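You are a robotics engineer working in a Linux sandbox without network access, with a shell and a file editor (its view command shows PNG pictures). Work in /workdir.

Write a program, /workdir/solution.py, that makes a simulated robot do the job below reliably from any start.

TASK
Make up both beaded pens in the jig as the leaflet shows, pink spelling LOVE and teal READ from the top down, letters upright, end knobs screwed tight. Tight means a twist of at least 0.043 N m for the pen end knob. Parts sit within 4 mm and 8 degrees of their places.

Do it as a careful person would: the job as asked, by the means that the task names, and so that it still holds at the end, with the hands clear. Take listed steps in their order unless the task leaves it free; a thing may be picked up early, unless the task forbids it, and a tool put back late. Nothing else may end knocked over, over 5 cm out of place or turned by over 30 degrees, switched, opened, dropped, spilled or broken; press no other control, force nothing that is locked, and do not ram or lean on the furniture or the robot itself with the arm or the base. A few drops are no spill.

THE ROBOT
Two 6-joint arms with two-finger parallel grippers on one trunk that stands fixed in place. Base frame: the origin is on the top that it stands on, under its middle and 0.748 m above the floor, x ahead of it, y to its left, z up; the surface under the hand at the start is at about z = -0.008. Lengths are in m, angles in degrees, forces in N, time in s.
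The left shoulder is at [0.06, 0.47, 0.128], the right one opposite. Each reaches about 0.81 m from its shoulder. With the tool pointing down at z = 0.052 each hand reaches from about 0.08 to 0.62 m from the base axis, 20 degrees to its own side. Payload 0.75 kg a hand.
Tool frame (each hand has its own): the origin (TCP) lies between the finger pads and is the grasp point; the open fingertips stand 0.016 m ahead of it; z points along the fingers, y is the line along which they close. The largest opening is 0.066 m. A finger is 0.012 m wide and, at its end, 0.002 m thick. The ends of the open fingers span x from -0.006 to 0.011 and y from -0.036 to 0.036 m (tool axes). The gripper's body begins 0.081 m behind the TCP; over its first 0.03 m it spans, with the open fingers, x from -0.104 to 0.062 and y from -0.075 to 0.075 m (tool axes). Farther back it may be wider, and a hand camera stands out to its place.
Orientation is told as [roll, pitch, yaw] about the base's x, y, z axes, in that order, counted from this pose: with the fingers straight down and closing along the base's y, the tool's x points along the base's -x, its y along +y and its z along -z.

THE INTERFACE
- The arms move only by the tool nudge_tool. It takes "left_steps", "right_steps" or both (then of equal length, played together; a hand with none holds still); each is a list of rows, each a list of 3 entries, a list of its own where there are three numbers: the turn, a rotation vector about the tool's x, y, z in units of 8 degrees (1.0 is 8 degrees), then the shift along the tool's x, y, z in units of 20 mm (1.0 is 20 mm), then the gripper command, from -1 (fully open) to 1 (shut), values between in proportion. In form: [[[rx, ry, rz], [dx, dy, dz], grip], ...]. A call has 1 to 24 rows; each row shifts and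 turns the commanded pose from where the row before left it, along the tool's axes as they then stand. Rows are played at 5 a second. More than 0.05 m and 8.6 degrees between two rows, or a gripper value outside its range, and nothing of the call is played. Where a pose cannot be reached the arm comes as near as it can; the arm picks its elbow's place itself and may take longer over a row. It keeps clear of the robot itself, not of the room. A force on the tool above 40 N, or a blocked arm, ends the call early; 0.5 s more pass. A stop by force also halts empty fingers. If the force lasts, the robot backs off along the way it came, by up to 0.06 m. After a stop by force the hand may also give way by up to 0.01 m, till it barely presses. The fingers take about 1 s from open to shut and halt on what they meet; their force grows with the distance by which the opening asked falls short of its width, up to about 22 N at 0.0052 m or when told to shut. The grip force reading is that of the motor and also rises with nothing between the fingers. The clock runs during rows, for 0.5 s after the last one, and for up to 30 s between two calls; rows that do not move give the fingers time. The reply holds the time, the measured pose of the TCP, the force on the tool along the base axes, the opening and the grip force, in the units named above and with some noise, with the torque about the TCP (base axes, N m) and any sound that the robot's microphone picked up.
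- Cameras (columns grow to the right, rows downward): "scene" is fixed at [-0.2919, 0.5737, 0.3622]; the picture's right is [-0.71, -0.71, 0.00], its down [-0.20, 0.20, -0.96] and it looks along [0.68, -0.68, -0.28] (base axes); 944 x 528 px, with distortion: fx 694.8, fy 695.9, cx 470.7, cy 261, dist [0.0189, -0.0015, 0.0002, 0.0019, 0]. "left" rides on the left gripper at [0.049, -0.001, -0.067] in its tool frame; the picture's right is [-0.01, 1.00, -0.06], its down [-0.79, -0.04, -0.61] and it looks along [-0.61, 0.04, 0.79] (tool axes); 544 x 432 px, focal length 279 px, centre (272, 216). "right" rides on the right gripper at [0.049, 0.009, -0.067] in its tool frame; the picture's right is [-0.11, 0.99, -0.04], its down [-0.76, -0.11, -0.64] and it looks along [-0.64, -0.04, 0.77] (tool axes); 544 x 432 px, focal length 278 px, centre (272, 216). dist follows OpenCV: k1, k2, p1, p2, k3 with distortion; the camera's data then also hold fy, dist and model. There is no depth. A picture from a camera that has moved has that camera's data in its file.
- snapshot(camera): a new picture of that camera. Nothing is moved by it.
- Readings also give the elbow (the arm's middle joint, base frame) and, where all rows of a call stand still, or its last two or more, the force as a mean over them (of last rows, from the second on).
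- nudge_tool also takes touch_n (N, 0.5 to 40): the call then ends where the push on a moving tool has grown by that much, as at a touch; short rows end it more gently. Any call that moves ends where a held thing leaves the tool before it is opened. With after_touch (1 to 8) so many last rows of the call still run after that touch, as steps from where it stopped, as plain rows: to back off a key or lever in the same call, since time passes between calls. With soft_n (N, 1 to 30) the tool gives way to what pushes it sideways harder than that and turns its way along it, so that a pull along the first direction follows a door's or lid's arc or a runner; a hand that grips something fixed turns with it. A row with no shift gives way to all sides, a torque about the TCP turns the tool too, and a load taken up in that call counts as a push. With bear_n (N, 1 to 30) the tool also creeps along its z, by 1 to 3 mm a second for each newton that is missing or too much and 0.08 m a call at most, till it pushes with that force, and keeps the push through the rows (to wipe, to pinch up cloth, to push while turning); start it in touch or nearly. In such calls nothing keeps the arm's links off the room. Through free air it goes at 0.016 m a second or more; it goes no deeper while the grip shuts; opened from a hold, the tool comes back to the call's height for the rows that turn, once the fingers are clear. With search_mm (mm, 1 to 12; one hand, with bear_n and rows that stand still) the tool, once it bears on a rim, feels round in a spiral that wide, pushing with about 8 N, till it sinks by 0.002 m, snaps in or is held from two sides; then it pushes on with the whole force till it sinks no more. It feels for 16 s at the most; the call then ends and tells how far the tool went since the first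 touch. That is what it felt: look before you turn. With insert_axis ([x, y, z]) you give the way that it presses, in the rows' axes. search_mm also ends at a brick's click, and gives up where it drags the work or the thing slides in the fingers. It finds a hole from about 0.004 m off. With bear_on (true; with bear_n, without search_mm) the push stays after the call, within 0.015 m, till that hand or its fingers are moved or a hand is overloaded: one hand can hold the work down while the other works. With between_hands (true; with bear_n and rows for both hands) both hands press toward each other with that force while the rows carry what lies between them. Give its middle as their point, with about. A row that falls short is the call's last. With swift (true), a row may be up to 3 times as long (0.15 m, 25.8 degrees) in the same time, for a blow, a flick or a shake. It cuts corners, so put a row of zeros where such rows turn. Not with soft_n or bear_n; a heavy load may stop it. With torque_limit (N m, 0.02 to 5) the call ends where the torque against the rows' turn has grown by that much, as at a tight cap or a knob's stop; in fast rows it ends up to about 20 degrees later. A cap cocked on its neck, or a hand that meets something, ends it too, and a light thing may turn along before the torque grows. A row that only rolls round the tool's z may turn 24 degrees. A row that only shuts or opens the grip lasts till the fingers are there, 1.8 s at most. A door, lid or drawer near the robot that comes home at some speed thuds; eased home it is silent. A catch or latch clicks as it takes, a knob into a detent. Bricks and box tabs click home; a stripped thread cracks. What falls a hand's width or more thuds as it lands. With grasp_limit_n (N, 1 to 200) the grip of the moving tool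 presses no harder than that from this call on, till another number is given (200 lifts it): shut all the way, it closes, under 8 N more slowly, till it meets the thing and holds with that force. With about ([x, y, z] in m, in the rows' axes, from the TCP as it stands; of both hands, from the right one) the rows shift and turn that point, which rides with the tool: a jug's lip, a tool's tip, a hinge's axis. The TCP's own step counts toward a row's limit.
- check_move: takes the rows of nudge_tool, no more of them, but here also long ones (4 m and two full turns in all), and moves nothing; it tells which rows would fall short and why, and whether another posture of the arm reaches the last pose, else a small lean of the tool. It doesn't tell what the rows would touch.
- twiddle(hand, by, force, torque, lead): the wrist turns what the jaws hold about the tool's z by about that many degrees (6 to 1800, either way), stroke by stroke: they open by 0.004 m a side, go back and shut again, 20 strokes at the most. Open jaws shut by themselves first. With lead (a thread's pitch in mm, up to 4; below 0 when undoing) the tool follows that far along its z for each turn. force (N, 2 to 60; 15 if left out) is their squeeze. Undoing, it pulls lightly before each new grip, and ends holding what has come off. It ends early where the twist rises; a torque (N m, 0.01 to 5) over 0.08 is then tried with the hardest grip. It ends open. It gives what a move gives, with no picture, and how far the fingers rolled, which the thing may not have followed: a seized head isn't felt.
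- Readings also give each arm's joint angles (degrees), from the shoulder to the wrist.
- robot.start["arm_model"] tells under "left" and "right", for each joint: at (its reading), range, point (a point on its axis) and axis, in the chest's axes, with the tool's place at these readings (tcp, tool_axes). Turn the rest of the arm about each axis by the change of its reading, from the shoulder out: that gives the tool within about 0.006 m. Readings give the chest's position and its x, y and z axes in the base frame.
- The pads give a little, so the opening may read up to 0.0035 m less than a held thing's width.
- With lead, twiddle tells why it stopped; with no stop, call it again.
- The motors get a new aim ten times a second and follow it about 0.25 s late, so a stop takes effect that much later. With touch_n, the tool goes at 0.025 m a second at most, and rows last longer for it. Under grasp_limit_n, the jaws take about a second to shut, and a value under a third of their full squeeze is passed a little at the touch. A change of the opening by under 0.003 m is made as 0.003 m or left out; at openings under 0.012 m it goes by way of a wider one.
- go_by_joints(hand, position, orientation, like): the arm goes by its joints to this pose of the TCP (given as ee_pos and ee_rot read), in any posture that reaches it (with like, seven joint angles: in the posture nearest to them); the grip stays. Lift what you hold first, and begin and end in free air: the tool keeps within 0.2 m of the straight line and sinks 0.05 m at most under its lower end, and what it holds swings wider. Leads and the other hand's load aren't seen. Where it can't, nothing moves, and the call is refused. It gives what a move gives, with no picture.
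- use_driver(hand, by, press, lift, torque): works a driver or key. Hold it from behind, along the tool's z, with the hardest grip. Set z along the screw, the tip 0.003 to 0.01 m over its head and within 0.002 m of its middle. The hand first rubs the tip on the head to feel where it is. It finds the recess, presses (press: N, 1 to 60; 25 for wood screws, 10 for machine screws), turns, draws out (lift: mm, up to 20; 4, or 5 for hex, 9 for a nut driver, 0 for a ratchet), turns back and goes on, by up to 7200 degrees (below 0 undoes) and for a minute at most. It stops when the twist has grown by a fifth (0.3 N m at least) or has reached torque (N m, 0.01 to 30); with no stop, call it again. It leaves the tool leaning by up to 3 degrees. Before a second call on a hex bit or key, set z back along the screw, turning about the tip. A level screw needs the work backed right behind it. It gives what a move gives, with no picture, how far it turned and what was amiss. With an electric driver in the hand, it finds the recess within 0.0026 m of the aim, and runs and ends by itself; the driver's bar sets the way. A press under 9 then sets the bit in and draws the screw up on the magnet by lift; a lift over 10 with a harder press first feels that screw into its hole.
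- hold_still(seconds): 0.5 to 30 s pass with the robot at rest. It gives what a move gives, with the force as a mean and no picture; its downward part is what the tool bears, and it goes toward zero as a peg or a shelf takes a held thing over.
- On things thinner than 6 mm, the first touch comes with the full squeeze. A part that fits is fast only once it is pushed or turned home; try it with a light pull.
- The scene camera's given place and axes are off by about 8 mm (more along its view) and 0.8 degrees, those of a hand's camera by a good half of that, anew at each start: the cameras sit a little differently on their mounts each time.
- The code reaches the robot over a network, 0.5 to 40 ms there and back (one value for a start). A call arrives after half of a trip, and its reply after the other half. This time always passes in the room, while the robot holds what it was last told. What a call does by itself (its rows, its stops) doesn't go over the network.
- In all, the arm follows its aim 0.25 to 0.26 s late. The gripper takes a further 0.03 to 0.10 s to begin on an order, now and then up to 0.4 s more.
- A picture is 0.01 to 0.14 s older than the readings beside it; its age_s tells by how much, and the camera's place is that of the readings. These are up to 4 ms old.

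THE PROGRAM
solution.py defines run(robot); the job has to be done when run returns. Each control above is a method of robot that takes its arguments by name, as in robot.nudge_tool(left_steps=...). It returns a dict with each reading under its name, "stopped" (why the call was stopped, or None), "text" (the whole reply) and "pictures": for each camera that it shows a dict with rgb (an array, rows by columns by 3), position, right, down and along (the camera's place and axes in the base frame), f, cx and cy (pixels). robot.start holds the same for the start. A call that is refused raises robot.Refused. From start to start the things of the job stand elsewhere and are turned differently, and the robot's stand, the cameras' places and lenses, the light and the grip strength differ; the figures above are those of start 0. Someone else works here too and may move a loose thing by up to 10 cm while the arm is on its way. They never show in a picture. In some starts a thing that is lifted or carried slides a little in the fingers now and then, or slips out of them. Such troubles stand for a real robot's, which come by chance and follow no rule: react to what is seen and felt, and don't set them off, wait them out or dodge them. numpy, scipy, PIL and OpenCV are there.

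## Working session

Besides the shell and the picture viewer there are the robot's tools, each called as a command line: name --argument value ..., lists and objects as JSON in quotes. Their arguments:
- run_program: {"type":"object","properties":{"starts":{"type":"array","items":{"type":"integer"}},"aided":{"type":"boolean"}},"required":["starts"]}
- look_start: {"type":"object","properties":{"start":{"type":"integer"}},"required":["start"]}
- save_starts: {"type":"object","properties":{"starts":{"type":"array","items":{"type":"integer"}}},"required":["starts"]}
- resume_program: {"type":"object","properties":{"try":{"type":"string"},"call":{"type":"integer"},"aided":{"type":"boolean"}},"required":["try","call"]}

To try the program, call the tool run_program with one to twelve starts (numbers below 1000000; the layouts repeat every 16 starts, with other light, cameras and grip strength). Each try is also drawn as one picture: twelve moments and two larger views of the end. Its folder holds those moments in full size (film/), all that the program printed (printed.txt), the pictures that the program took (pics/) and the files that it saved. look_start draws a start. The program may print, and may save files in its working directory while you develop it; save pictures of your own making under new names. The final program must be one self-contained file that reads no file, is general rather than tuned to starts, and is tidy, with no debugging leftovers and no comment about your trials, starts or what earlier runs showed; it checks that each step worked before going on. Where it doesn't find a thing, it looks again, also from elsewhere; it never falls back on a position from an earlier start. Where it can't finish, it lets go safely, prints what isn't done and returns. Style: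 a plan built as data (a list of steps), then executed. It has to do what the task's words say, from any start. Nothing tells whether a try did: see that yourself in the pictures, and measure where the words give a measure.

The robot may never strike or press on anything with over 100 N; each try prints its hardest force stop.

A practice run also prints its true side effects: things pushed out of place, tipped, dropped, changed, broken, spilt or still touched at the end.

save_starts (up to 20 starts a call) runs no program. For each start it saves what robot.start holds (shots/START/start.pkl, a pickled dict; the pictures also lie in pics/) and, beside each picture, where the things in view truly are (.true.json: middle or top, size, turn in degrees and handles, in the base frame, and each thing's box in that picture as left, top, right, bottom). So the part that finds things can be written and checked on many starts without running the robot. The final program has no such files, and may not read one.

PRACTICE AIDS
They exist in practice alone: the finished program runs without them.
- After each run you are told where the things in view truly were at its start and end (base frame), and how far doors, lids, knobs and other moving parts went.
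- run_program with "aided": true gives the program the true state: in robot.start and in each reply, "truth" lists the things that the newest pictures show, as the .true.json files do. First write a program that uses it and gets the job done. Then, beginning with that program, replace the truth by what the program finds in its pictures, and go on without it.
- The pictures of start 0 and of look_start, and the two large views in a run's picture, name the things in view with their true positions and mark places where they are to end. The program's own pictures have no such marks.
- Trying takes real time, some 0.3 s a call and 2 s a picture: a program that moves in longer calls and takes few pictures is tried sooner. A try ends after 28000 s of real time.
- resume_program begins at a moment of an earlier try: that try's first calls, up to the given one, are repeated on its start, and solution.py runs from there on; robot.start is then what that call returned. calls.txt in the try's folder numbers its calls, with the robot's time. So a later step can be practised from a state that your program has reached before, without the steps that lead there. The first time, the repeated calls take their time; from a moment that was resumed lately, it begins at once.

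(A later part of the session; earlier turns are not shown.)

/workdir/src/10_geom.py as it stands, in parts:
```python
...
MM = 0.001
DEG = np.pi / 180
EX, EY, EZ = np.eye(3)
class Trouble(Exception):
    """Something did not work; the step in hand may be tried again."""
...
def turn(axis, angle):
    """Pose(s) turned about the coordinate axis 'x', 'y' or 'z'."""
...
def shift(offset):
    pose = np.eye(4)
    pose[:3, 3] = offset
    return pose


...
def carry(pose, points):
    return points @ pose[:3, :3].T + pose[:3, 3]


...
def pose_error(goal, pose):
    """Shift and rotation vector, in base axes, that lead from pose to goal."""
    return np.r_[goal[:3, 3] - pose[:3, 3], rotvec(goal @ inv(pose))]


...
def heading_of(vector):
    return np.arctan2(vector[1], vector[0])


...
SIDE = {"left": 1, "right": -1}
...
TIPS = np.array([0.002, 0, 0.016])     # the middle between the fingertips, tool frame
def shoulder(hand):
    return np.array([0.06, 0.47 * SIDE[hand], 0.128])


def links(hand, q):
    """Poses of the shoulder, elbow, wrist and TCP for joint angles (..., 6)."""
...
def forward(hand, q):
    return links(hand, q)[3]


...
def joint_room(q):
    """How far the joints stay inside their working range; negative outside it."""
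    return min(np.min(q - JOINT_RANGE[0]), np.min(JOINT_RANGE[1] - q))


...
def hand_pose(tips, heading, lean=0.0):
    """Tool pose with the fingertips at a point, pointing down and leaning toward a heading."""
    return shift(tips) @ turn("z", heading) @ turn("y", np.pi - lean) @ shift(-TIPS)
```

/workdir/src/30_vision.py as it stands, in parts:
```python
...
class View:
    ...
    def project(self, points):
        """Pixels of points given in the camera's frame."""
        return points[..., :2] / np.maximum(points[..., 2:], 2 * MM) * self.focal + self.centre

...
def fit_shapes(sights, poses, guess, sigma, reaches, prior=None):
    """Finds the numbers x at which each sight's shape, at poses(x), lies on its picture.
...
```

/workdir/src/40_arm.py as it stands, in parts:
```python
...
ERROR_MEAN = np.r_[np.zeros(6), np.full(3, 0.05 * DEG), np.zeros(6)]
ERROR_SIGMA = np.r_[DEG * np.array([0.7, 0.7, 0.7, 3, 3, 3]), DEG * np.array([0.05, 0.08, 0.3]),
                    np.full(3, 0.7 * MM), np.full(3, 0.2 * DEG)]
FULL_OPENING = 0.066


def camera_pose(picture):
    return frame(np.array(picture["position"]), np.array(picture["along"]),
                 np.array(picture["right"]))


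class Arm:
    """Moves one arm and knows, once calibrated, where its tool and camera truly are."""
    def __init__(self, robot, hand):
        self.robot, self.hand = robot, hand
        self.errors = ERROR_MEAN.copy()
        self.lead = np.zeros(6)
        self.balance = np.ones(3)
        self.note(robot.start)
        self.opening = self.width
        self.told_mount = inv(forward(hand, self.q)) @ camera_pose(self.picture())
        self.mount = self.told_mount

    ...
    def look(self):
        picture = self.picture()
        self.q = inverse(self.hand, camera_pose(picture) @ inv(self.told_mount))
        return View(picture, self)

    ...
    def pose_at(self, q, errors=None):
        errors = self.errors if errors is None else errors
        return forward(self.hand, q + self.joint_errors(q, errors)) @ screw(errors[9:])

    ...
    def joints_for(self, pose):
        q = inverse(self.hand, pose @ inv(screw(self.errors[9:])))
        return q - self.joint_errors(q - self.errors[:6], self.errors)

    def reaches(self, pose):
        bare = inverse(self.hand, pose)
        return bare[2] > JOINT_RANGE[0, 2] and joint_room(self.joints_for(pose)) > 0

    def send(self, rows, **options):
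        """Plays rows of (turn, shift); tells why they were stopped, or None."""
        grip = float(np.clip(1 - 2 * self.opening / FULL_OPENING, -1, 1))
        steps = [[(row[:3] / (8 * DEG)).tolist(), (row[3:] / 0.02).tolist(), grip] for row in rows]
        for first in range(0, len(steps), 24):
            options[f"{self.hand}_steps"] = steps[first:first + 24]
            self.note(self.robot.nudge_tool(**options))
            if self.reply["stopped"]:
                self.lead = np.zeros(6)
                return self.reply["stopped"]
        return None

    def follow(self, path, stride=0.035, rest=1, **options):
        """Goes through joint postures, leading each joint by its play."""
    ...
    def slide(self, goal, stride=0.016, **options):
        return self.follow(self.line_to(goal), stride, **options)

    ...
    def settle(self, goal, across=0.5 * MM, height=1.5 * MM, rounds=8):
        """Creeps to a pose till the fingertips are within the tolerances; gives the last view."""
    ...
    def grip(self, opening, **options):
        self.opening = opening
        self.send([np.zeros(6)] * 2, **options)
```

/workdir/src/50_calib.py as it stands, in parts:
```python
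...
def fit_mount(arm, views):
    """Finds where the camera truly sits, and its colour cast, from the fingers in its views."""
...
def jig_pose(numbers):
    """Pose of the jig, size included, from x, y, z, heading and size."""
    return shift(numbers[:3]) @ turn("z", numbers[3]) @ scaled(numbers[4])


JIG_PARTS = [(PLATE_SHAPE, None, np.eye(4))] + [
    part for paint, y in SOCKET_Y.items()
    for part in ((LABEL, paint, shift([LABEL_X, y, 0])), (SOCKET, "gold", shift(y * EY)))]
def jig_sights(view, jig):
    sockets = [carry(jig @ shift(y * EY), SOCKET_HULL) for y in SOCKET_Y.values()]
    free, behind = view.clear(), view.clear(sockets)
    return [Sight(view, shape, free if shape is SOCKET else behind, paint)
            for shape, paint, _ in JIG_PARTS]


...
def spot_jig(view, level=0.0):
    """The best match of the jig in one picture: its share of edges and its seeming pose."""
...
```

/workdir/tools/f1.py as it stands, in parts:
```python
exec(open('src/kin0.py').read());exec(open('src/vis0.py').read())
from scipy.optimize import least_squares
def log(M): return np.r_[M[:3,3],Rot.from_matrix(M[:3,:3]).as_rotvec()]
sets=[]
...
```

```bash
cd /workdir && cat tools/lib.py tools/m.py tools/c1.py solution.py
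```

```text
import glob,pickle,time,sys,os
exec(''.join(open(f).read() for f in sorted(glob.glob('/workdir/src/[0-9]*.py'))))
np.set_printoptions(suppress=True,linewidth=200)
class Fake:
    def __init__(s,L): s.start=L[0];s.cur=L[0]
    def snapshot(s,camera): return s.cur
def montage(ims,cols,out='/workdir/v/a.png'):
    H=max(i.shape[0] for i in ims);W=max(i.shape[1] for i in ims)
    ims=[np.pad(i,((0,H-i.shape[0]),(0,W-i.shape[1]),(0,0))) for i in ims]
    while len(ims)%cols: ims.append(ims[0]*0)
    cv2.imwrite(out,np.vstack([np.hstack(ims[i:i+cols]) for i in range(0,len(ims),cols)]))
import sys,cv2,numpy as np
# usage: m.py cols scale rot files...
cols=int(sys.argv[1]);sc=float(sys.argv[2]);rot=int(sys.argv[3])
ims=[]
for f in sys.argv[4:]:
    im=cv2.imread(f)
    if rot: im=im[::-1,::-1].copy()
    im=cv2.resize(im,None,fx=sc,fy=sc,interpolation=cv2.INTER_CUBIC if sc>1 else cv2.INTER_AREA)
    cv2.putText(im,f.split('/')[-1][:-4],(3,14),0,.45,(255,255,0),1)
    ims.append(im)
H=max(i.shape[0] for i in ims);W=max(i.shape[1] for i in ims)
ims=[np.pad(i,((0,H-i.shape[0]),(0,W-i.shape[1]),(0,0))) for i in ims]
while len(ims)%cols: ims.append(ims[0]*0)
cv2.imwrite('/workdir/v/a.png',np.vstack([np.hstack(ims[i:i+cols]) for i in range(0,len(ims),cols)]))
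exec(open('tools/lib.py').read())
ims=[]
for s in range(12):
    L=pickle.load(open(f'runs/008_start{s}/log.pkl','rb'));rb=Fake(L);S=[d for d in L if d['kind']=='snap']
    for h,k in(('left',0),('right',9)):
        rb.cur=L[0];a=Arm(rb,h);V=[]
        for d in S[k:k+9]: rb.cur=d;a.note(d);V.append(a.look())
        t=time.time();sh=fit_mount(a,[V[1],V[3]]);t=time.time()-t
        out=[]
        for v in [V[0]]+V[5:]:
            q,J=spot_jig(v)
            if J is not None: out.append(f'{q:.2f}@{J[0,3]:.3f},{J[1,3]:.3f},{heading_of(J[:,0])/DEG:.0f}')
        print(s,h,round(sh,2),np.round(a.mount[:3,3]*1000,1),np.round(a.balance,2),out)
        if s in(0,5):
          for v in (V[1],V[4])[:1+(s==0)]:
            im=v.rgb[...,::-1].copy();im[v.clear(margin=0)==0]+=[0,0,60];ims.append(im[::-1,::-1])
montage(ims,3)
import numpy as np, pickle, time
from scipy.spatial.transform import Rotation as Rot
np.set_printoptions(suppress=True,linewidth=200)
A=np.array
R0=np.diag([-1.,1,-1])
def Rrpy(r): return Rot.from_euler('xyz',r,degrees=True).as_matrix()@R0
def rx(a): c,s=np.cos(a),np.sin(a); return A([[1,0,0],[0,c,-s],[0,s,c]])
def ry(a): c,s=np.cos(a),np.sin(a); return A([[c,0,s],[0,1,0],[-s,0,c]])
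def rz(a): c,s=np.cos(a),np.sin(a); return A([[c,-s,0],[s,c,0],[0,0,1]])
def T(R,p):
    M=np.eye(4);M[:3,:3]=R;M[:3,3]=p;return M
UP=A([.05955,0,.3]);FORE=.3;HAND=.1997
def fk(h,q,full=False):
    s=-1 if h=='left' else 1
    S=A([.06,-s*.47,.128])
    R1=rz(s*q[0]);R2=R1@ry(q[1]);E=S+R2@UP;R3=R2@ry(q[2]);W=E+R3[:,2]*FORE
    R4=R3@rz(s*q[3]);R5=R4@ry(q[4]);R6=R5@rz(s*q[5]);P=W+R6[:,2]*HAND
    if full:
        ax=A([s*R1[:,2],R1[:,1],R1[:,1],s*R3[:,2],R4[:,1],s*R5[:,2]]);pt=A([S,S,E,W,W,W])
        return T(R6,P),ax,pt
    return T(R6,P)
def jac(h,q):
    M,ax,pt=fk(h,q,True)
    return np.vstack([np.cross(ax,M[:3,3]-pt).T,ax.T])
def ik(h,M,q):
    q=q.copy()
    for i in range(50):
        F=fk(h,q);e=np.r_[M[:3,3]-F[:3,3],Rot.from_matrix(M[:3,:3]@F[:3,:3].T).as_rotvec()]
        d=np.linalg.solve(jac(h,q),e);q+=d*min(1,.3/(abs(d).max()+1e-12))
        if abs(d).max()<1e-8:break
    return q
def rq(r,h):
    q=np.radians(np.delete(r[h+'_joint angles'],2))
    return q
def rpose(r,h): return T(Rrpy(r[h+'_ee_rot']),r[h+'_ee_pos'])
def rqf(r,h):
    q=rq(r,h);F,ax,pt=fk(h,q,True);M=rpose(r,h);J=jac(h,q)
    Je=np.zeros((3,6));Je[:,:2]=np.cross(ax[:2],pt[2]-pt[:2]).T
    w=1/np.radians(.1)
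    Aa=np.vstack([J[:3]/1e-4,J[3:]*w,np.eye(6)*w,Je/1e-4])
    b=np.r_[(M[:3,3]-F[:3,3])/1e-4,Rot.from_matrix(M[:3,:3]@F[:3,:3].T).as_rotvec()*w,np.zeros(6),(A(r[h+'_elbow'])-pt[2])/1e-4]
    d=np.linalg.lstsq(Aa,b,rcond=None)[0]
    rqf.res=b-Aa@d
    return q+d
class Bot:
    def __init__(s,robot):
        s.robot=robot;s.r=robot.start;s.aim={h:rpose(s.r,h) for h in('left','right')};s.log=[];s.g={'left':-1,'right':-1}
        s.rec('start',s.r)
    def rec(s,kind,r):
        d={k:v for k,v in s.r.items() if k not in('pictures','text')}
        d['pictures']={a:dict(b) for a,b in r.get('pictures',{}).items()};d['kind']=kind;d['aim']={h:m.copy() for h,m in s.aim.items()}
        if 'truth' in r:d['truth']=r['truth']
        s.log.append(d)
    def play(s,h,Ms,**kw):
        rows=[]
        for M in Ms:
            D=np.linalg.inv(s.aim[h])@M
            rows.append([list(np.degrees(Rot.from_matrix(D[:3,:3]).as_rotvec())/8),list(D[:3,3]/.02),s.g[h]]);s.aim[h]=M
        for i in range(0,len(rows),24):
            s.r=s.robot.nudge_tool(**{h+'_steps':rows[i:i+24]},**kw)
            if s.r['stopped']:print('STOP',s.r['stopped']);s.aim[h]=rpose(s.r,h);break
        s.rec(h,s.r)
    def move(s,h,M,step=.03,nmin=1,**kw):
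        a=s.aim[h];rv=Rot.from_matrix(a[:3,:3].T@M[:3,:3]).as_rotvec();d=M[:3,3]-a[:3,3]
        n=int(max(nmin,np.ceil(np.linalg.norm(d)/step),np.ceil(np.degrees(np.linalg.norm(rv))/8)))
        s.play(h,[T(a[:3,:3]@Rot.from_rotvec(rv*i/n).as_matrix(),a[:3,3]+d*i/n) for i in range(1,n+1)],**kw)
    def grip(s,h,g,**kw):
        s.g[h]=g;s.play(h,[s.aim[h]],**kw)
    def snap(s,c):
        r=s.robot.snapshot(camera=c);s.rec('snap',r);return r['pictures'][c]
    def save(s): pickle.dump(s.log,open('log.pkl','wb'))
LIM=np.radians([[-175,175],[-104,70],[16,178],[-175,175],[-105,126],[-175,175]])
def aik(h,M):
    s=-1 if h=='left' else 1
    W=M[:3,3]-M[:3,2]*HAND-A([.06,-s*.47,.128])
    a1=np.arctan2(W[1],W[0]);r=np.hypot(W[0],W[1]);d=np.hypot(r,W[2]);U=np.linalg.norm(UP);b=np.arctan2(UP[0],UP[2])
    c=(d*d-U*U-FORE**2)/(2*U*FORE)
    if abs(c)>1:return None
    e=np.arccos(c);q2=np.arctan2(r,W[2])-np.arctan2(FORE*np.sin(e),U+FORE*c)-b;q3=e+b
    N=(rz(a1)@ry(q2+q3)).T@M[:3,:3]
    q=A([s*a1,q2,q3,s*np.arctan2(N[1,2],N[0,2]),np.arccos(N[2,2]),s*np.arctan2(N[2,1],-N[2,0])])
    return q if (q>LIM[:,0]).all() and (q<LIM[:,1]).all() else None
def run(robot):
    b=Bot(robot)
    park=lambda s:T(Rrpy([0,0,0]),[.28,s*.45,.25])
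    b.move('left',park(1));b.move('right',park(-1))
    for h,s in(('left',1),('right',-1)):
        for i,(x,y,p) in enumerate([(.22,.34,0),(.1,.2,0),(.2,.08,0),(.33,.08,-10),(.35,.34,-10)]):
            b.move(h,T(Rrpy([0,p,0]),[x,s*y,.21]));b.snap(h)
            if i==1:
                for g in(-.4,.1,.55,-1):
                    b.grip(h,g);b.snap(h)
        b.move(h,park(s))
    b.snap('scene')
    b.save()
```

View /workdir/start0/pics/000_scene.png

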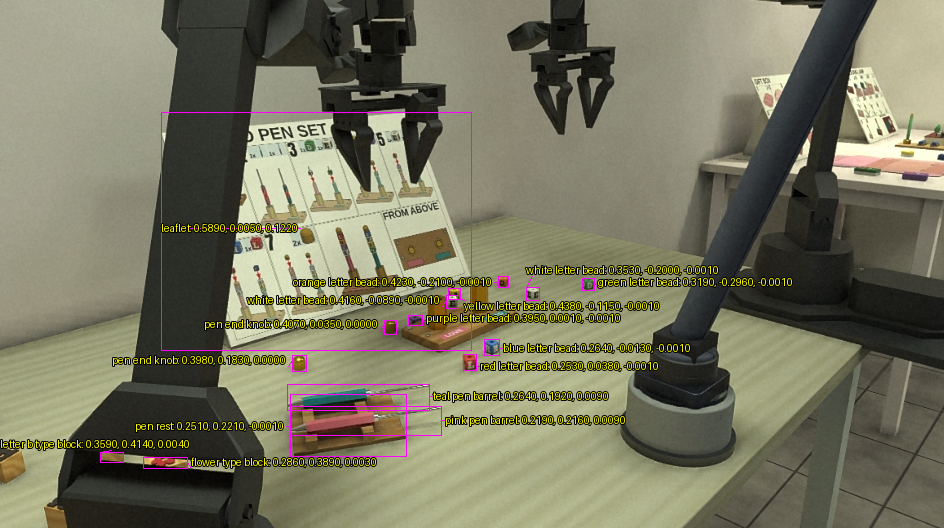

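```bash
cd /workdir && ls runs/008_start3/pics | head -30; python tools/m.py 3 0.8 1 $(ls runs/008_start3/pics/*.png | sed -n '4,5p;10,12p;13,14p;19,20p'); cat tools/lay.py; python tools/lay.py | head -40
```

```text
000_left.json
000_left.png
000_right.json
000_right.png
000_scene.json
000_scene.png
005_left.json
005_left.png
007_left.json
007_left.png
009_left.json
009_left.png
012_left.json
012_left.png
014_left.json
014_left.png
016_left.json
016_left.png
018_left.json
018_left.png
021_left.json
021_left.png
023_left.json
023_left.png
027_right.json
027_right.png
029_right.json
029_right.png
031_right.json
031_right.png
import json,glob,pickle
for s in range(16):
    th={}
    for c in ['scene','left','right']:
        for t in json.load(open(f'shots/{s}/pics/000_{c}.true.json'))['things']:
            th[(t['name'],tuple(t['centre']))]=t
    d=pickle.load(open(f'shots/{s}/start.pkl','rb'))
    print('==',s,d['left_ee_pos'],d['right_ee_pos'],d['pictures']['scene']['position'])
    print('; '.join(f"{t['name'].replace(' letter bead','').replace(' pen barrel','P')} {t['centre'][0]:.3f},{t['centre'][1]:.3f} y{t['yaw']:.0f}"+(f" t{t['tilt']}" if t['tilt'] else '') for k,t in sorted(th.items())))
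    print({t['name'][:8]:(t['size'],t['foot_top_z']) for k,t in sorted(th.items()) if t['name'] in('red letter bead','pen end knob','pink pen barrel')})
== 0 [0.3425, 0.0817, 0.2215] [0.329, -0.2564, 0.2587] [-0.2919  0.5737  0.3622]
blue 0.264,-0.013 y2; flower type block 0.286,0.389 y-103; green 0.319,-0.296 y-31; leaflet 0.589,0.005 y-93; letter b type block 0.359,0.414 y-97; orange 0.423,-0.210 y-150; pen end knob 0.398,0.183 y-37; pen end knob 0.407,0.035 y-68; pen rest 0.251,0.221 y-119; pinkP 0.219,0.216 y60 t90; purple 0.395,0.001 y-97; red 0.253,0.038 y59; tealP 0.264,0.192 y60 t90; white 0.353,-0.200 y82; white 0.416,-0.089 y51; yellow 0.438,-0.115 y-24
{'pen end ': ([0.016, 0.016, 0.016], [-0.008, 0.008]), 'pink pen': ([0.012, 0.013, 0.15], [0.003, 0.015]), 'red lett': ([0.014, 0.014, 0.014], [-0.008, 0.006])}
== 1 [0.3972, 0.4704, 0.3033] [0.2768, -0.4105, 0.3095] [-0.0913 -0.9207  0.502 ]
blue 0.208,-0.325 y-102; green 0.372,-0.232 y122; leaflet 0.563,0.397 y-86; orange 0.276,-0.361 y-5; pen end knob 0.428,-0.193 y107; pen end knob 0.440,-0.464 y-42; pinkP 0.288,-0.100 y-68 t90; purple 0.298,-0.205 y1; red 0.281,-0.405 y-97; side stick 0.310,0.586 y4; spacing bar 0.264,0.584 y-85; tealP 0.336,-0.082 y-68 t90; type chase 0.251,0.410 y-142; white 0.243,-0.509 y44; white 0.459,-0.326 y-61; yellow 0.234,-0.446 y175
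{'pen end ': ([0.017, 0.017, 0.018], [-0.003, 0.015]), 'pink pen': ([0.012, 0.014, 0.16], [0.009, 0.021]), 'red lett': ([0.015, 0.015, 0.015], [-0.003, 0.013])}
== 2 [0.3967, 0.4696, 0.2979] [0.3423, -0.4099, 0.3034] [-0.319   0.708   0.4708]
blue 0.448,-0.306 y155; green 0.178,-0.296 y-179; heart type block 0.391,0.464 y-47; letter e type block 0.468,0.424 y-50; letter i type block 0.337,0.519 y-85; letter s type block 0.324,0.444 y-77; orange 0.309,-0.203 y-48; pen end knob 0.453,0.069 y-109; pen end knob 0.461,0.177 y-59; pinkP 0.239,0.155 y-71 t90; purple 0.355,0.077 y-45; red 0.225,0.035 y146; tealP 0.288,0.167 y-71 t90; white 0.221,-0.255 y143; white 0.233,-0.020 y-25; yellow 0.470,-0.057 y92
{'pen end ': ([0.017, 0.017, 0.018], [-0.003, 0.014]), 'pink pen': ([0.012, 0.014, 0.161], [0.009, 0.022]), 'red lett': ([0.016, 0.016, 0.016], [-0.003, 0.012])}
== 3 [0.3249, 0.1374, 0.2254] [0.3302, -0.1224, 0.2248] [ 0.1544 -0.7829  0.389 ]
blue 0.305,0.123 y-104; flower type block 0.256,0.438 y-100; green 0.370,-0.159 y126; leaflet 0.594,0.099 y-84; letter b type block 0.312,0.470 y-101; orange 0.422,-0.179 y169; pen end knob 0.068,0.193 y-32; pen end knob 0.407,0.107 y-91; pen rest 0.284,0.253 y-110; pinkP 0.251,0.244 y82 t90; purple 0.361,0.133 y-132; red 0.446,-0.059 y126; tealP 0.296,0.222 y67 t90; white 0.322,-0.133 y-158; white 0.400,-0.079 y18; yellow 0.522,-0.216 y26
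{'pen end ': ([0.016, 0.016, 0.017], [-0.006, 0.011]), 'pink pen': ([0.012, 0.014, 0.155], [0.006, 0.018]), 'red lett': ([0.015, 0.015, 0.015], [-0.006, 0.009])}
== 4 [0.2875, 0.0108, 0.2235] [0.4463, -0.4008, 0.2248] [0.1924 0.5895 0.6281]
blue 0.302,-0.092 y-114; flower type block 0.362,0.283 y-48; green 0.408,-0.288 y65; leaflet 0.610,-0.166 y-97; letter b type block 0.428,0.325 y-50; orange 0.424,-0.198 y-47; pen end knob 0.420,-0.116 y-136; pen end knob 0.527,0.114 y34; pen rest 0.305,0.126 y-97; pinkP 0.281,0.126 y83 t90; purple 0.462,-0.226 y-148; red 0.457,-0.090 y-52; tealP 0.325,0.117 y-98 t90; white 0.433,-0.151 y-36; white 0.471,-0.128 y-130; yellow 0.278,-0.012 y68
{'pen end ': ([0.016, 0.016, 0.016], [-0.006, 0.01]), 'pink pen': ([0.011, 0.013, 0.149], [0.004, 0.017]), 'red lett': ([0.014, 0.014, 0.014], [-0.006, 0.008])}
== 5 [0.3492, 0.0495, 0.2287] [0.2983, -0.1886, 0.2901] [ 0.0556 -0.1475  1.0164]
blue 0.219,-0.025 y100; flower type block 0.306,0.327 y-53; green 0.172,-0.158 y35; leaflet 0.581,-0.235 y-100; letter b type block 0.373,0.334 y-68; orange 0.423,-0.177 y6; pen end knob 0.213,0.088 y-140; pen end knob 0.258,-0.166 y-108; pen rest 0.388,0.143 y-89; pinkP 0.361,0.118 y86 t90; purple 0.367,-0.246 y57; red 0.345,-0.346 y-6; tealP 0.412,0.119 y86 t90; white 0.113,-0.248 y-61; white 0.291,-0.110 y36; yellow 0.276,-0.418 y-106
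{'pen end ': ([0.017, 0.017, 0.017], [-0.002, 0.015]), 'pink pen': ([0.012, 0.014, 0.157], [0.011, 0.023]), 'red lett': ([0.015, 0.015, 0.015], [-0.002, 0.013])}
== 6 [0.3165, 0.1563, 0.2325] [0.341, -0.0887, 0.2315] [ 0.1065 -0.8486  0.3285]
blue 0.184,0.027 y49; flower type block 0.281,0.448 y-126; green 0.313,-0.153 y-66; leaflet 0.592,-0.055 y-87; letter b type block 0.340,0.466 y-81; orange 0.422,0.073 y-79; pen end knob 0.270,0.140 y-104; pen end knob 0.493,0.250 y157; pen rest 0.153,0.153 y-60; pinkP 0.141,0.126 y-52 t90; purple 0.254,0.024 y49; red 0.282,-0.234 y-93; tealP 0.183,0.150 y-52 t90; white 0.227,-0.018 y79; white 0.409,-0.217 y40; yellow 0.365,-0.236 y163
{'pen end ': ([0.017, 0.017, 0.018], [-0.001, 0.017]), 'pink pen': ([0.013, 0.015, 0.165], [0.011, 0.024]), 'red lett': ([0.016, 0.016, 0.016], [-0.001, 0.015])}
== 7 [0.3318, 0.1185, 0.266] [0.3283, -0.1281, 0.2546] [ 0.0146 -0.4071  0.8332]
blue 0.445,-0.198 y-77; flower type block 0.245,0.415 y-77; green 0.473,0.044 y36; leaflet 0.612,0.088 y-82; orange 0.251,-0.066 y-14; pen end knob 0.208,0.286 y-37; pen end knob 0.210,-0.037 y-137; pen rest 0.344,0.205 y-76; pinkP 0.326,0.183 y46 t90; purple 0.288,-0.309 y-47; red 0.356,-0.125 y-40; tealP 0.373,0.197 y10 t90; white 0.260,0.070 y19; white 0.450,-0.133 y-21; yellow 0.268,-0.176 y-89
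{'pen end ': ([0.016, 0.016, 0.017], [-0.009, 0.008]), 'pink pen': ([0.012, 0.014, 0.152], [0.004, 0.016]), 'red lett': ([0.015, 0.015, 0.015], [-0.009, 0.006])}
== 8 [0.3324, 0.1179, 0.2702] [0.2959, -0.1929, 0.3013] [-0.3704  0.5058  0.5363]
blue 0.454,-0.169 y-165; green 0.204,0.035 y-140; leaflet 0.584,0.175 y-84; orange 0.351,-0.329 y90; pen end knob 0.386,0.326 y-83; pen end knob 0.447,0.032 y-163; pen rest 0.187,0.262 y-77; pinkP 0.167,0.235 y87 t90; purple 0.335,-0.242 y-143; red 0.530,-0.158 y93; tealP 0.214,0.246 y84 t90; white 0.243,-0.017 y114; white 0.434,-0.064 y167; yellow 0.449,0.096 y48
{'pen end ': ([0.017, 0.017, 0.018], [-0.008, 0.01]), 'pink pen': ([0.013, 0.015, 0.164], [0.004, 0.017]), 'red lett': ([0.016, 0.016, 0.016], [-0.008, 0.008])}
== 9 [0.396, 0.4694, 0.2463] [0.3641, -0.3292, 0.2522] [-0.1869 -0.3337  0.9525]
blue 0.426,-0.239 y-45; green 0.373,-0.363 y-6; heart type block 0.382,0.513 y-70; letter b type block 0.384,0.427 y-47; letter e type block 0.457,0.464 y-107; letter s type block 0.320,0.495 y-104; orange 0.487,-0.283 y-51; pen end knob 0.326,0.211 y-77; pen end knob 0.374,0.074 y24; pinkP 0.138,0.139 y96 t90; purple 0.316,0.112 y-164; red 0.412,0.111 y-78; tealP 0.184,0.152 y96 t90; white 0.254,-0.030 y176; white 0.369,-0.241 y147; yellow 0.166,-0.288 y125
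{'pen end ': ([0.017, 0.017, 0.018], [-0.006, 0.012]), 'pink pen': ([0.013, 0.015, 0.164], [0.006, 0.018]), 'red lett': ([0.016, 0.016, 0.016], [-0.006, 0.01])}
== 10 [0.3967, 0.4703, 0.2971] [0.3092, -0.4354, 0.3032] [-0.0172 -0.8944  0.4929]
blue 0.432,-0.079 y75; green 0.493,-0.329 y-106; heart type block 0.337,0.440 y-80; leaflet 0.555,0.557 y-83; letter e type block 0.387,0.338 y-98; letter r type block 0.392,0.395 y-133; orange 0.201,-0.257 y-88; pen end knob 0.365,0.142 y26; pen end knob 0.496,-0.146 y-110; pinkP 0.150,-0.043 y103 t90; purple 0.273,-0.125 y30; red 0.329,-0.299 y61; tealP 0.195,-0.028 y103 t90; white 0.193,-0.187 y-179; white 0.286,-0.214 y-168; yellow 0.360,-0.410 y-11
{'pen end ': ([0.015, 0.015, 0.016], [-0.007, 0.009]), 'pink pen': ([0.011, 0.013, 0.147], [0.004, 0.015]), 'red lett': ([0.014, 0.014, 0.014], [-0.007, 0.007])}
== 11 [0.317, 0.1545, 0.2229] [0.3137, -0.1612, 0.2852] [-0.0716 -0.4824  0.7861]
blue 0.351,-0.319 y56; flower type block 0.278,0.433 y-119; green 0.250,0.084 y-129; leaflet 0.590,0.016 y-90; letter b type block 0.340,0.477 y-76; orange 0.386,-0.004 y-20; pen end knob 0.088,0.174 y137; pen end knob 0.442,0.010 y-62; pen rest 0.379,0.258 y-69; pinkP 0.357,0.234 y-168 t90; purple 0.399,-0.075 y27; red 0.337,-0.252 y61; tealP 0.406,0.251 y152 t90; white 0.311,0.098 y59; white 0.413,0.028 y-67; yellow 0.394,0.099 y117
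{'pen end ': ([0.015, 0.015, 0.016], [-0.007, 0.009]), 'pink pen': ([0.011, 0.013, 0.144], [0.005, 0.016]), 'red lett': ([0.014, 0.014, 0.014], [-0.007, 0.007])}
== 12 [0.3587, 0.2124, 0.2297] [0.2769, -0.0813, 0.2635] [ 0.2018 -0.7103  0.3952]
blue 0.252,0.101 y-148; flower type block 0.304,0.439 y-52; green 0.482,-0.053 y102; leaflet 0.615,0.035 y-83; letter b type block 0.326,0.511 y-46; orange 0.429,-0.182 y172; pen end knob 0.200,0.142 y168; pen end knob 0.358,0.263 y29; pen rest 0.251,0.297 y-84; pinkP 0.227,0.277 y49 t90; purple 0.118,-0.073 y-110; red 0.412,-0.030 y-86; tealP 0.273,0.282 y112 t90; white 0.203,0.047 y150; white 0.343,0.158 y97; yellow 0.227,-0.159 y-133
{'pen end ': ([0.015, 0.015, 0.016], [-0.001, 0.016]), 'pink pen': ([0.011, 0.013, 0.147], [0.012, 0.023]), 'red lett': ([0.014, 0.014, 0.014], [-0.001, 0.014])}
== 13 [0.2871, 0.0167, 0.2251] [0.3204, -0.2687, 0.3008] [-0.3436 -0.6146  0.3926]
```

View /workdir/v/a.png

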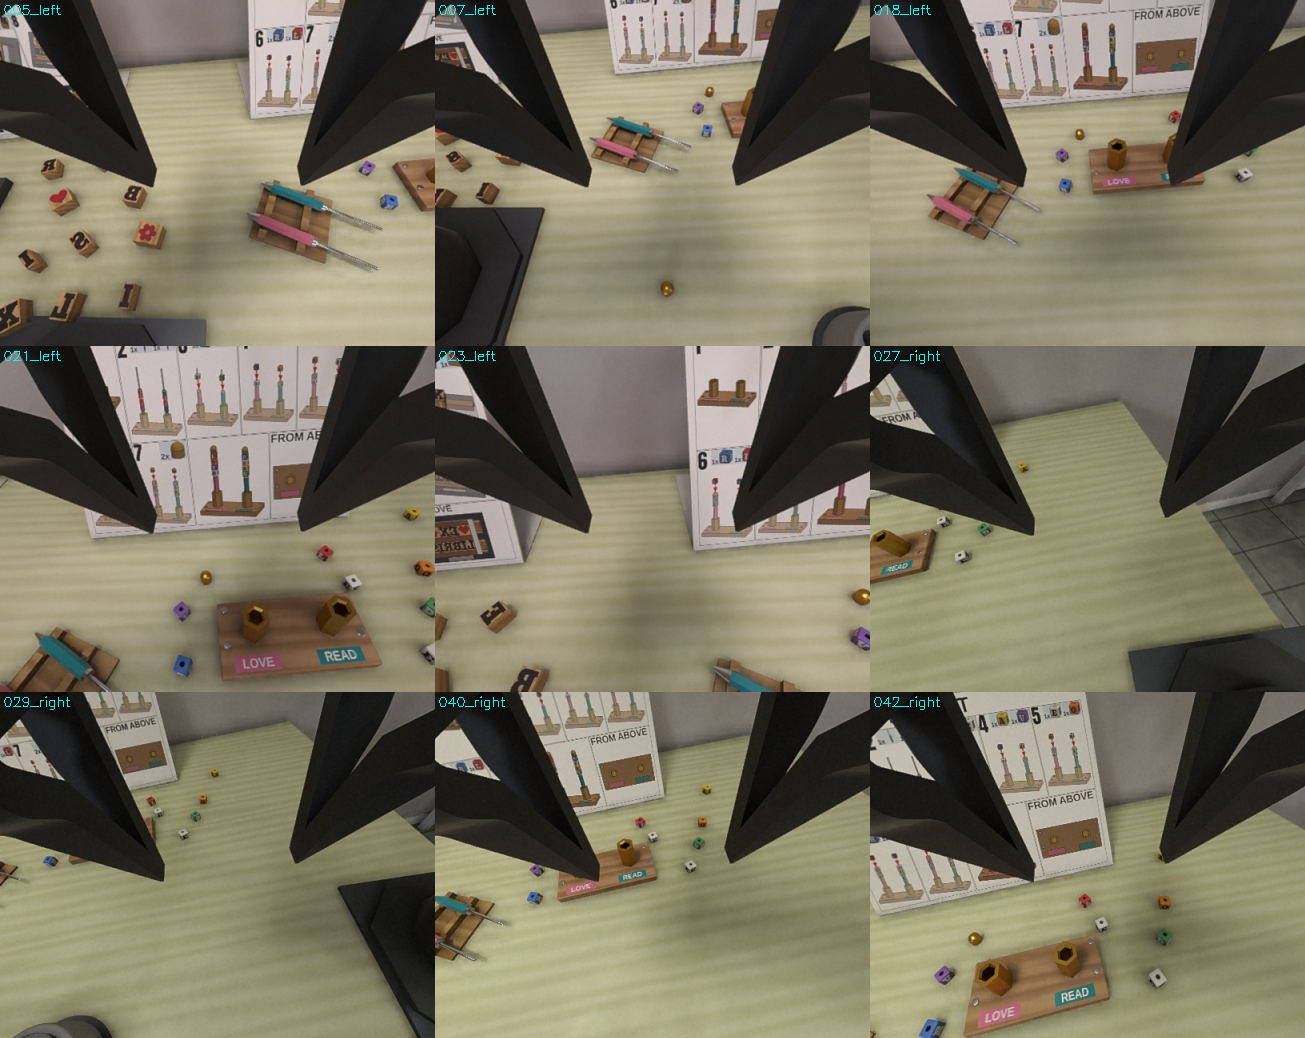

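```bash
cd /workdir && python - <<'E'
import re
s=open('src/10_geom.py').read()
s=s.replace("from scipy.spatial.transform import Rotation","from scipy.optimize import least_squares\nfrom scipy.spatial.transform import Rotation")
open('src/10_geom.py','w').write(s)
s=open('src/40_arm.py').read()
s=s.replace('''FULL_OPENING = 0.066
''','''FULL_OPENING = 0.066
# Balls (x, y, z, radius in the tool frame) that cover the hand, and one finger when shut.
HAND_BALLS = MM * np.array([[52, 0, -70, 18], [-87, 0, -115, 32], [-45, 0, -125, 25],
                            [0, 0, -90, 30], [0, 50, -90, 30], [0, -50, -90, 30],
                            [0, 0, -140, 42], [0, 0, -200, 50]])
FINGER_BALLS = MM * np.array([[1, 3, 9, 7], [0, 6, -4, 11], [0, 11, -22, 17], [0, 16, -50, 27]])
GAZE = np.array([-0.37, 0, 0.93])      # where the camera sees past the fingers, tool frame
''')
s=s.replace('''        self.balance = np.ones(3)
''','''        self.balance = np.ones(3)
        self.load = np.zeros((0, 4))
''')
s=s.replace('''    def send(self''','''    def balls(self, q):
        """Middles (..., count, 3) and radii of balls that cover the arm and its load."""
        upper, elbow, wrist, tcp = links(self.hand, q + self.errors[:6])
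        fingers = [(FINGER_BALLS + [0, self.opening / 2, 0, 0]) * [1, side, 1, 1] for side in (1, -1)]
        balls = np.vstack([HAND_BALLS, *fingers, self.load])
        middles = [tcp[..., :3, :3] @ ball[:3] + tcp[..., :3, 3] for ball in balls]
        middles += [(a + part * (b - a))[..., :3, 3] for a, b in ((wrist, elbow), (elbow, upper))
                    for part in (0.2, 0.4, 0.6, 0.8, 1.0)]
        return np.stack(middles, -2), np.r_[balls[:, 3], np.full(10, 0.05)]

    def aimed_at(self, target, distance, heading, lean, roll=0.0):
        """The tool pose from which the camera sees a point clear of the fingers."""
        pose = hand_pose(np.zeros(3), heading, lean) @ turn("z", roll)
        return shift(target - carry(pose, self.mount[:3, 3] + distance * GAZE)) @ pose

    def bearing(self, point):
        return heading_of(point - shoulder(self.hand))

    def send(self''')
open('src/40_arm.py','w').write(s)
s=open('src/50_calib.py').read()
s+='''def fit_arms(spotted):
    """Calibrates the arms on views of the jig, given with its seeming poses; gives its numbers."""
    arms = list(dict.fromkeys(view.arm for view, _ in spotted))
    marks = np.vstack([PLATE_HULL[1::2]] + [[0, y, SOCKET_TOP] for y in SOCKET_Y.values()])
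    pixels = [view.project(carry(seeming, marks)) for view, seeming in spotted]
    first = spotted[0][0].pose @ spotted[0][1]
    prior = np.r_[first[:2, 3], 0, heading_of(first[:, 0]), 1, np.tile(ERROR_MEAN, len(arms))]
    sigma = np.r_[0.05, 0.05, 0.02, 0.3, 0.06, np.tile(ERROR_SIGMA, len(arms))]

    def jigs(x):
        errors = dict(zip(arms, x[5:].reshape(len(arms), -1)))
        return [inv(view.arm.pose_at(view.q, errors[view.arm]) @ view.arm.mount) @ jig_pose(x)
                for view, _ in spotted]

    def misfit(change):
        gaps = [view.project(carry(jig, marks)) - seen
                for (view, _), jig, seen in zip(spotted, jigs(prior + sigma * change), pixels)]
        return np.r_[np.ravel(gaps), change]

    rough = least_squares(misfit, np.zeros(len(prior)), loss="soft_l1", f_scale=2, ftol=1e-4).x
    guess = prior + sigma * rough
    for arm, errors in zip(arms, guess[5:].reshape(len(arms), -1)):
        arm.errors = errors
    fit = fit_shapes([sight for view, _ in spotted for sight in jig_sights(view, jig_pose(guess))],
                     lambda x: [jig @ at for jig in jigs(x) for _, _, at in JIG_PARTS],
                     guess, sigma, (4, 3, 2, 2), prior)
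    for arm, errors in zip(arms, fit.x[5:].reshape(len(arms), -1)):
        arm.errors = errors
    return fit


'''
open('src/50_calib.py','w').write(s)
E
cat > src/60_bench.py <<'E'
# ---------------------------------------------------------------- the bench

SURVEY = [(0.1, 0.22), (0.24, 0.1), (0.38, 0.13), (0.4, 0.33), (0.26, 0.3), (0.22, 0.44)]
REST_JOINTS = DEG * np.array([-12, -38, 112, 0, 100, 0])
CLUTTER = 0.032        # nothing loose on the table is higher than this
BERTH = 0.015          # the room that a free move keeps


def spread_out(postures, count):
    """Indices of so many postures that differ the most, in the order of a short tour."""
    apart = norm((postures[:, None] - postures) * [3, 2, 2, 1, 1.5, 0.7], axis=-1)
    chosen = [0]
    while len(chosen) < min(count, len(postures)):
        chosen.append(int(apart[chosen].min(0).argmax()))
    tour = [chosen.pop(0)]
    while chosen:
        tour.append(chosen.pop(int(apart[tour[-1], chosen].argmin())))
    return tour


class Bench:
    """Both arms and the fixed things round them; moves the arms clear of all that."""

    def __init__(self, robot):
        self.robot = robot
        self.arms = [Arm(robot, hand) for hand in SIDE]
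        self.jig, self.level, self.size = None, 0.0, 1.0
        self.tops = dict.fromkeys(SOCKET_Y, SOCKET_TOP)

    def other(self, arm):
        return self.arms[1 - self.arms.index(arm)]

    def socket(self, paint, height=0.0):
        """A point on a socket's axis, at a nominal height above the table."""
        return carry(self.jig, np.array([0, SOCKET_Y[paint], height]))

    def room(self, arm, q, floor=CLUTTER, front=0.45, alone=False):
        """The least distance of the arm in these postures from table, leaflet, jig and robot."""
        middles, radii = arm.balls(q)
        x, y, z = np.moveaxis(middles, -1, 0)
        gaps = [z - self.level - floor, np.hypot(x, y) - np.where(z < 0.14, 0.07, 0.03),
                np.maximum(0.92 * (front + 0.4 * z - x), z - 0.26)]
        if self.jig is not None:
            local = carry(inv(self.jig), middles)
            gaps.append(self.size * norm(local - np.clip(local, *PLATE), axis=-1))
            for paint, top in self.tops.items():
                aside = norm(local[..., :2] - [0, SOCKET_Y[paint]], axis=-1)
                for radius, height in ((SOCKET_RADIUS, SOCKET_TOP), (8 * MM, top)):
                    gaps.append(self.size * np.hypot(np.maximum(aside - radius, 0),
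                                                     np.maximum(local[..., 2] - height, 0)))
        if not alone:
            theirs, sizes = self.other(arm).balls(self.other(arm).q)
            gaps.append((norm(middles[..., None, :] - theirs, axis=-1) - sizes).min(-1))
        return (np.min(gaps, 0) - radii).min(-1)

    def can_be(self, arm, pose, berth=BERTH, **limits):
        return arm.reaches(pose) and self.room(arm, arm.joints_for(pose), alone=True, **limits) > berth

    def route(self, arm, goal):
        """The shortest of some ways to a posture that comes no nearer to things than it must."""
        def ways_out(q):
            drawn_in = np.r_[q[0], REST_JOINTS[1:3], q[3:]]
            raised = [q - DEG * np.array([0, up, -up / 2, 0, 0, 0]) for up in (8, 18, 32)]
            return [[]] + [[high] for high in raised] + [[raised[1], drawn_in]]

        ways = [np.array([arm.q, *out, *back[::-1], goal])
                for out in ways_out(arm.q) for back in ways_out(goal)]
        for way in sorted(ways, key=lambda way: abs(np.diff(way, axis=0))[:, :3].sum()):
            path = np.vstack([np.linspace(a, b, 3 + int(abs(b - a).max() / (2 * DEG)))
                              for a, b in zip(way, way[1:])])
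            room = self.room(arm, path)
            run = np.r_[0, np.cumsum(norm(np.diff(forward(arm.hand, path)[:, :3, 3], axis=0), axis=1))]
            needed = np.minimum(BERTH, np.minimum(room[0] + 0.15 * run,
                                                  room[-1] + 0.15 * (run[-1] - run)) - 2 * MM)
            if (room >= needed).all() and all(joint_room(q) > -3 * DEG for q in way[1:-1]):
                return way[1:]
        return None

    def go_joints(self, arm, goal):
        way = self.route(arm, goal)
        if way is None and not self.resting(self.other(arm)):
            aside = self.route(self.other(arm), REST_JOINTS)
            if aside is not None:
                self.other(arm).follow(aside)
            way = self.route(arm, goal)
        if way is None:
            raise Trouble(f"no clear way for the {arm.hand} arm")
        stopped = arm.follow(way)
        if stopped:
            raise Trouble(f"the {arm.hand} arm was stopped: {stopped}")

    def go(self, arm, pose):
        self.go_joints(arm, arm.joints_for(pose))

    def resting(self, arm):
        return abs(arm.q - REST_JOINTS).max() < 4 * DEG

    def rest(self, arm):
        if not self.resting(arm):
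            self.go_joints(arm, REST_JOINTS)

    def sweep(self, arm, aside=(0, 0)):
        """Views of the arm's half of the table, taken as they are asked for."""
        self.rest(self.other(arm))
        for x, y in np.add(SURVEY, aside):
            for lean in (0, 15, 30):
                pose = hand_pose([x, y * SIDE[arm.hand], 0.22], 0, lean * DEG)
                if self.can_be(arm, pose):
                    self.go(arm, pose)
                    yield arm.look()
                    break

    def set_camera(self, arm):
        for view in self.sweep(arm):
            arm.grip(0.03)
            narrow = arm.look()
            arm.grip(FULL_OPENING)
            if fit_mount(arm, [view, narrow]) > 0.75:
                return
        raise Trouble(f"the {arm.hand} camera does not show its fingers")

    def circle_jig(self, arm, middle):
        """Views of the jig from very different postures."""
        self.rest(self.other(arm))
        for distances in ((0.19, 0.25), (0.3, 0.36)):
            poses = [arm.aimed_at(middle, distance, arm.bearing(middle) + aside * DEG, lean * DEG,
                                  roll * DEG)
                     for distance in distances for aside in (0, -45, 45)
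                     for lean in (20, 0, -15, 38) for roll in (0, -60, 60, -110, 110)]
            poses = [pose for pose in poses if self.can_be(arm, pose, 0.035)]
            if len(poses) > 5:
                break
        views = []
        for i in spread_out(np.array([arm.joints_for(pose) for pose in poses]), 11) if poses else ():
            self.go(arm, poses[i])
            views.append(arm.look())
        return views

    def calibrate(self):
        """Finds the jig and sets both arms by it; gives the views of the table taken on the way."""
        def spotted(views):
            matches = [(view, *spot_jig(view)) for view in views]
            return [(view, inv(view.pose) @ jig)
                    for view, share, jig in sorted(matches, key=lambda m: -m[1]) if share > 0.5]

        for arm in self.arms:
            self.set_camera(arm)
        for aside in ((0, 0), (0.04, 0.07), (-0.03, -0.08)):
            survey = [view for arm in self.arms[::-1] for view in self.sweep(arm, aside)]
            seen = spotted(survey)
            if seen:
                break
        else:
            raise Trouble("the jig was not found")
        self.jig = seen[0][0].pose @ seen[0][1]
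        for arm in self.arms:
            seen += spotted(self.circle_jig(arm, self.jig[:3, 3] + 0.02 * EZ))
        fit = fit_arms(seen)
        if len(seen) < 6 or fit.share() < 0.5:
            raise Trouble("the views of the jig do not agree")
        self.jig, self.level, self.size = jig_pose(fit.x), fit.x[2], fit.x[4]
        DBG("calib", [sum(v.arm is a for v, _ in seen) for a in self.arms], fit.share(), fit.x[:5], fit.spread[:5] * 1000)
        return survey


E
cat > tools/build.py <<'E'
# usage: build.py [exp file]  -> solution.py ; with --final strips the DBG lines
import sys,glob,re
src=''.join(open(f).read() for f in sorted(glob.glob('/workdir/src/[0-9]*.py')))
if '--final' in sys.argv:
    src=''.join(l for l in src.splitlines(True) if not l.lstrip().startswith('DBG'))
    src=src.rstrip()+'\n'
else:
    src+=open('/workdir/tools/dbg.py').read()
    if len(sys.argv)>1: src+=open(sys.argv[1]).read()
    src+='\n_run=run\ndef run(robot):\n    r=Rec(robot)\n    try: _run(r)\n    finally: r.save()\n'
compile(src,'solution.py','exec')
open('/workdir/solution.py','w').write(src)
E
cat > tools/dbg.py <<'E'

import pickle,time
np.set_printoptions(suppress=True,linewidth=200,precision=3)
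REC=[None]
def _f(a):
    if isinstance(a,(float,np.floating)): return f'{a:.3f}'.rstrip('0')
    if isinstance(a,np.ndarray): return '['+' '.join(_f(x) for x in a.ravel().astype(float))+']'
    if isinstance(a,(list,tuple)): return '('+' '.join(_f(x) for x in a)+')'
    return str(a)
def DBG(*a): print(f'#{len(REC[0].log)-1 if REC[0] else 0}',*[_f(x) for x in a])
class Rec:
    def __init__(s,robot):
        s.robot=robot;s.start=robot.start;s.Refused=robot.Refused;s.log=[];REC[0]=s;s.truth=[];s.add('start',{},robot.start)
    def add(s,name,kw,r):
        d={k:v for k,v in r.items() if k!='pictures'}
        d['pictures']={c:{k:v for k,v in p.items() if k!='rgb'} for c,p in r.get('pictures',{}).items()}
        if r.get('pictures') and 'truth' in r: s.truth=r['truth']
        s.log.append((name,dict(kw),d))
    def __getattr__(s,name):
        def f(**kw):
            r=getattr(s.robot,name)(**kw);s.add(name,kw,r)
            if r['stopped']: DBG('STOP',name,r['stopped'])
            return r
        return f
    def save(s): pickle.dump(s.log,open('log.pkl','wb'))
def TR(name): return [t for t in REC[0].truth if name in t['name']]
def dump(b,name='state.pkl',**more):
    pickle.dump(dict(arms=[{k:v for k,v in a.__dict__.items() if k not in('robot','reply')} for a in b.arms],jig=b.jig,level=b.level,size=b.size,call=len(REC[0].log)-1,**more),open(name,'wb'))
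E
mkdir -p exp; cat > exp/e1.py <<'E'
def run(robot):
    t=time.process_time()
    b=Bench(robot)
    b.calibrate()
    dump(b)
    for a in b.arms: DBG(a.hand,a.errors[:9]/DEG,a.errors[9:12]/MM,a.errors[12:]/DEG)
    DBG('cpu',time.process_time()-t,'clock',b.arms[1].reply['clock'])
    a=min(b.arms,key=lambda a:norm(shoulder(a.hand)-b.jig[:3,3]))
    b.rest(b.other(a))
    rng=np.random.default_rng(0)
    p=b.socket('pink',.19)
    b.go(a,hand_pose(p,a.bearing(p),20*DEG))
    for i in range(8):
        g=hand_pose(p+rng.normal(0,.006,3),a.bearing(p),20*DEG)
        a.slide(g);a.look();e0=pose_error(g@shift(TIPS),a.pose@shift(TIPS));n=len(robot.log)
        a.settle(g);e=pose_error(g@shift(TIPS),a.pose@shift(TIPS))
        DBG(e0[:3]/MM,e0[3:]/DEG,(len(robot.log)-n)//2,e[:3]/MM,e[3:]/DEG)
E
python tools/build.py exp/e1.py
```

```text
(no output)
```

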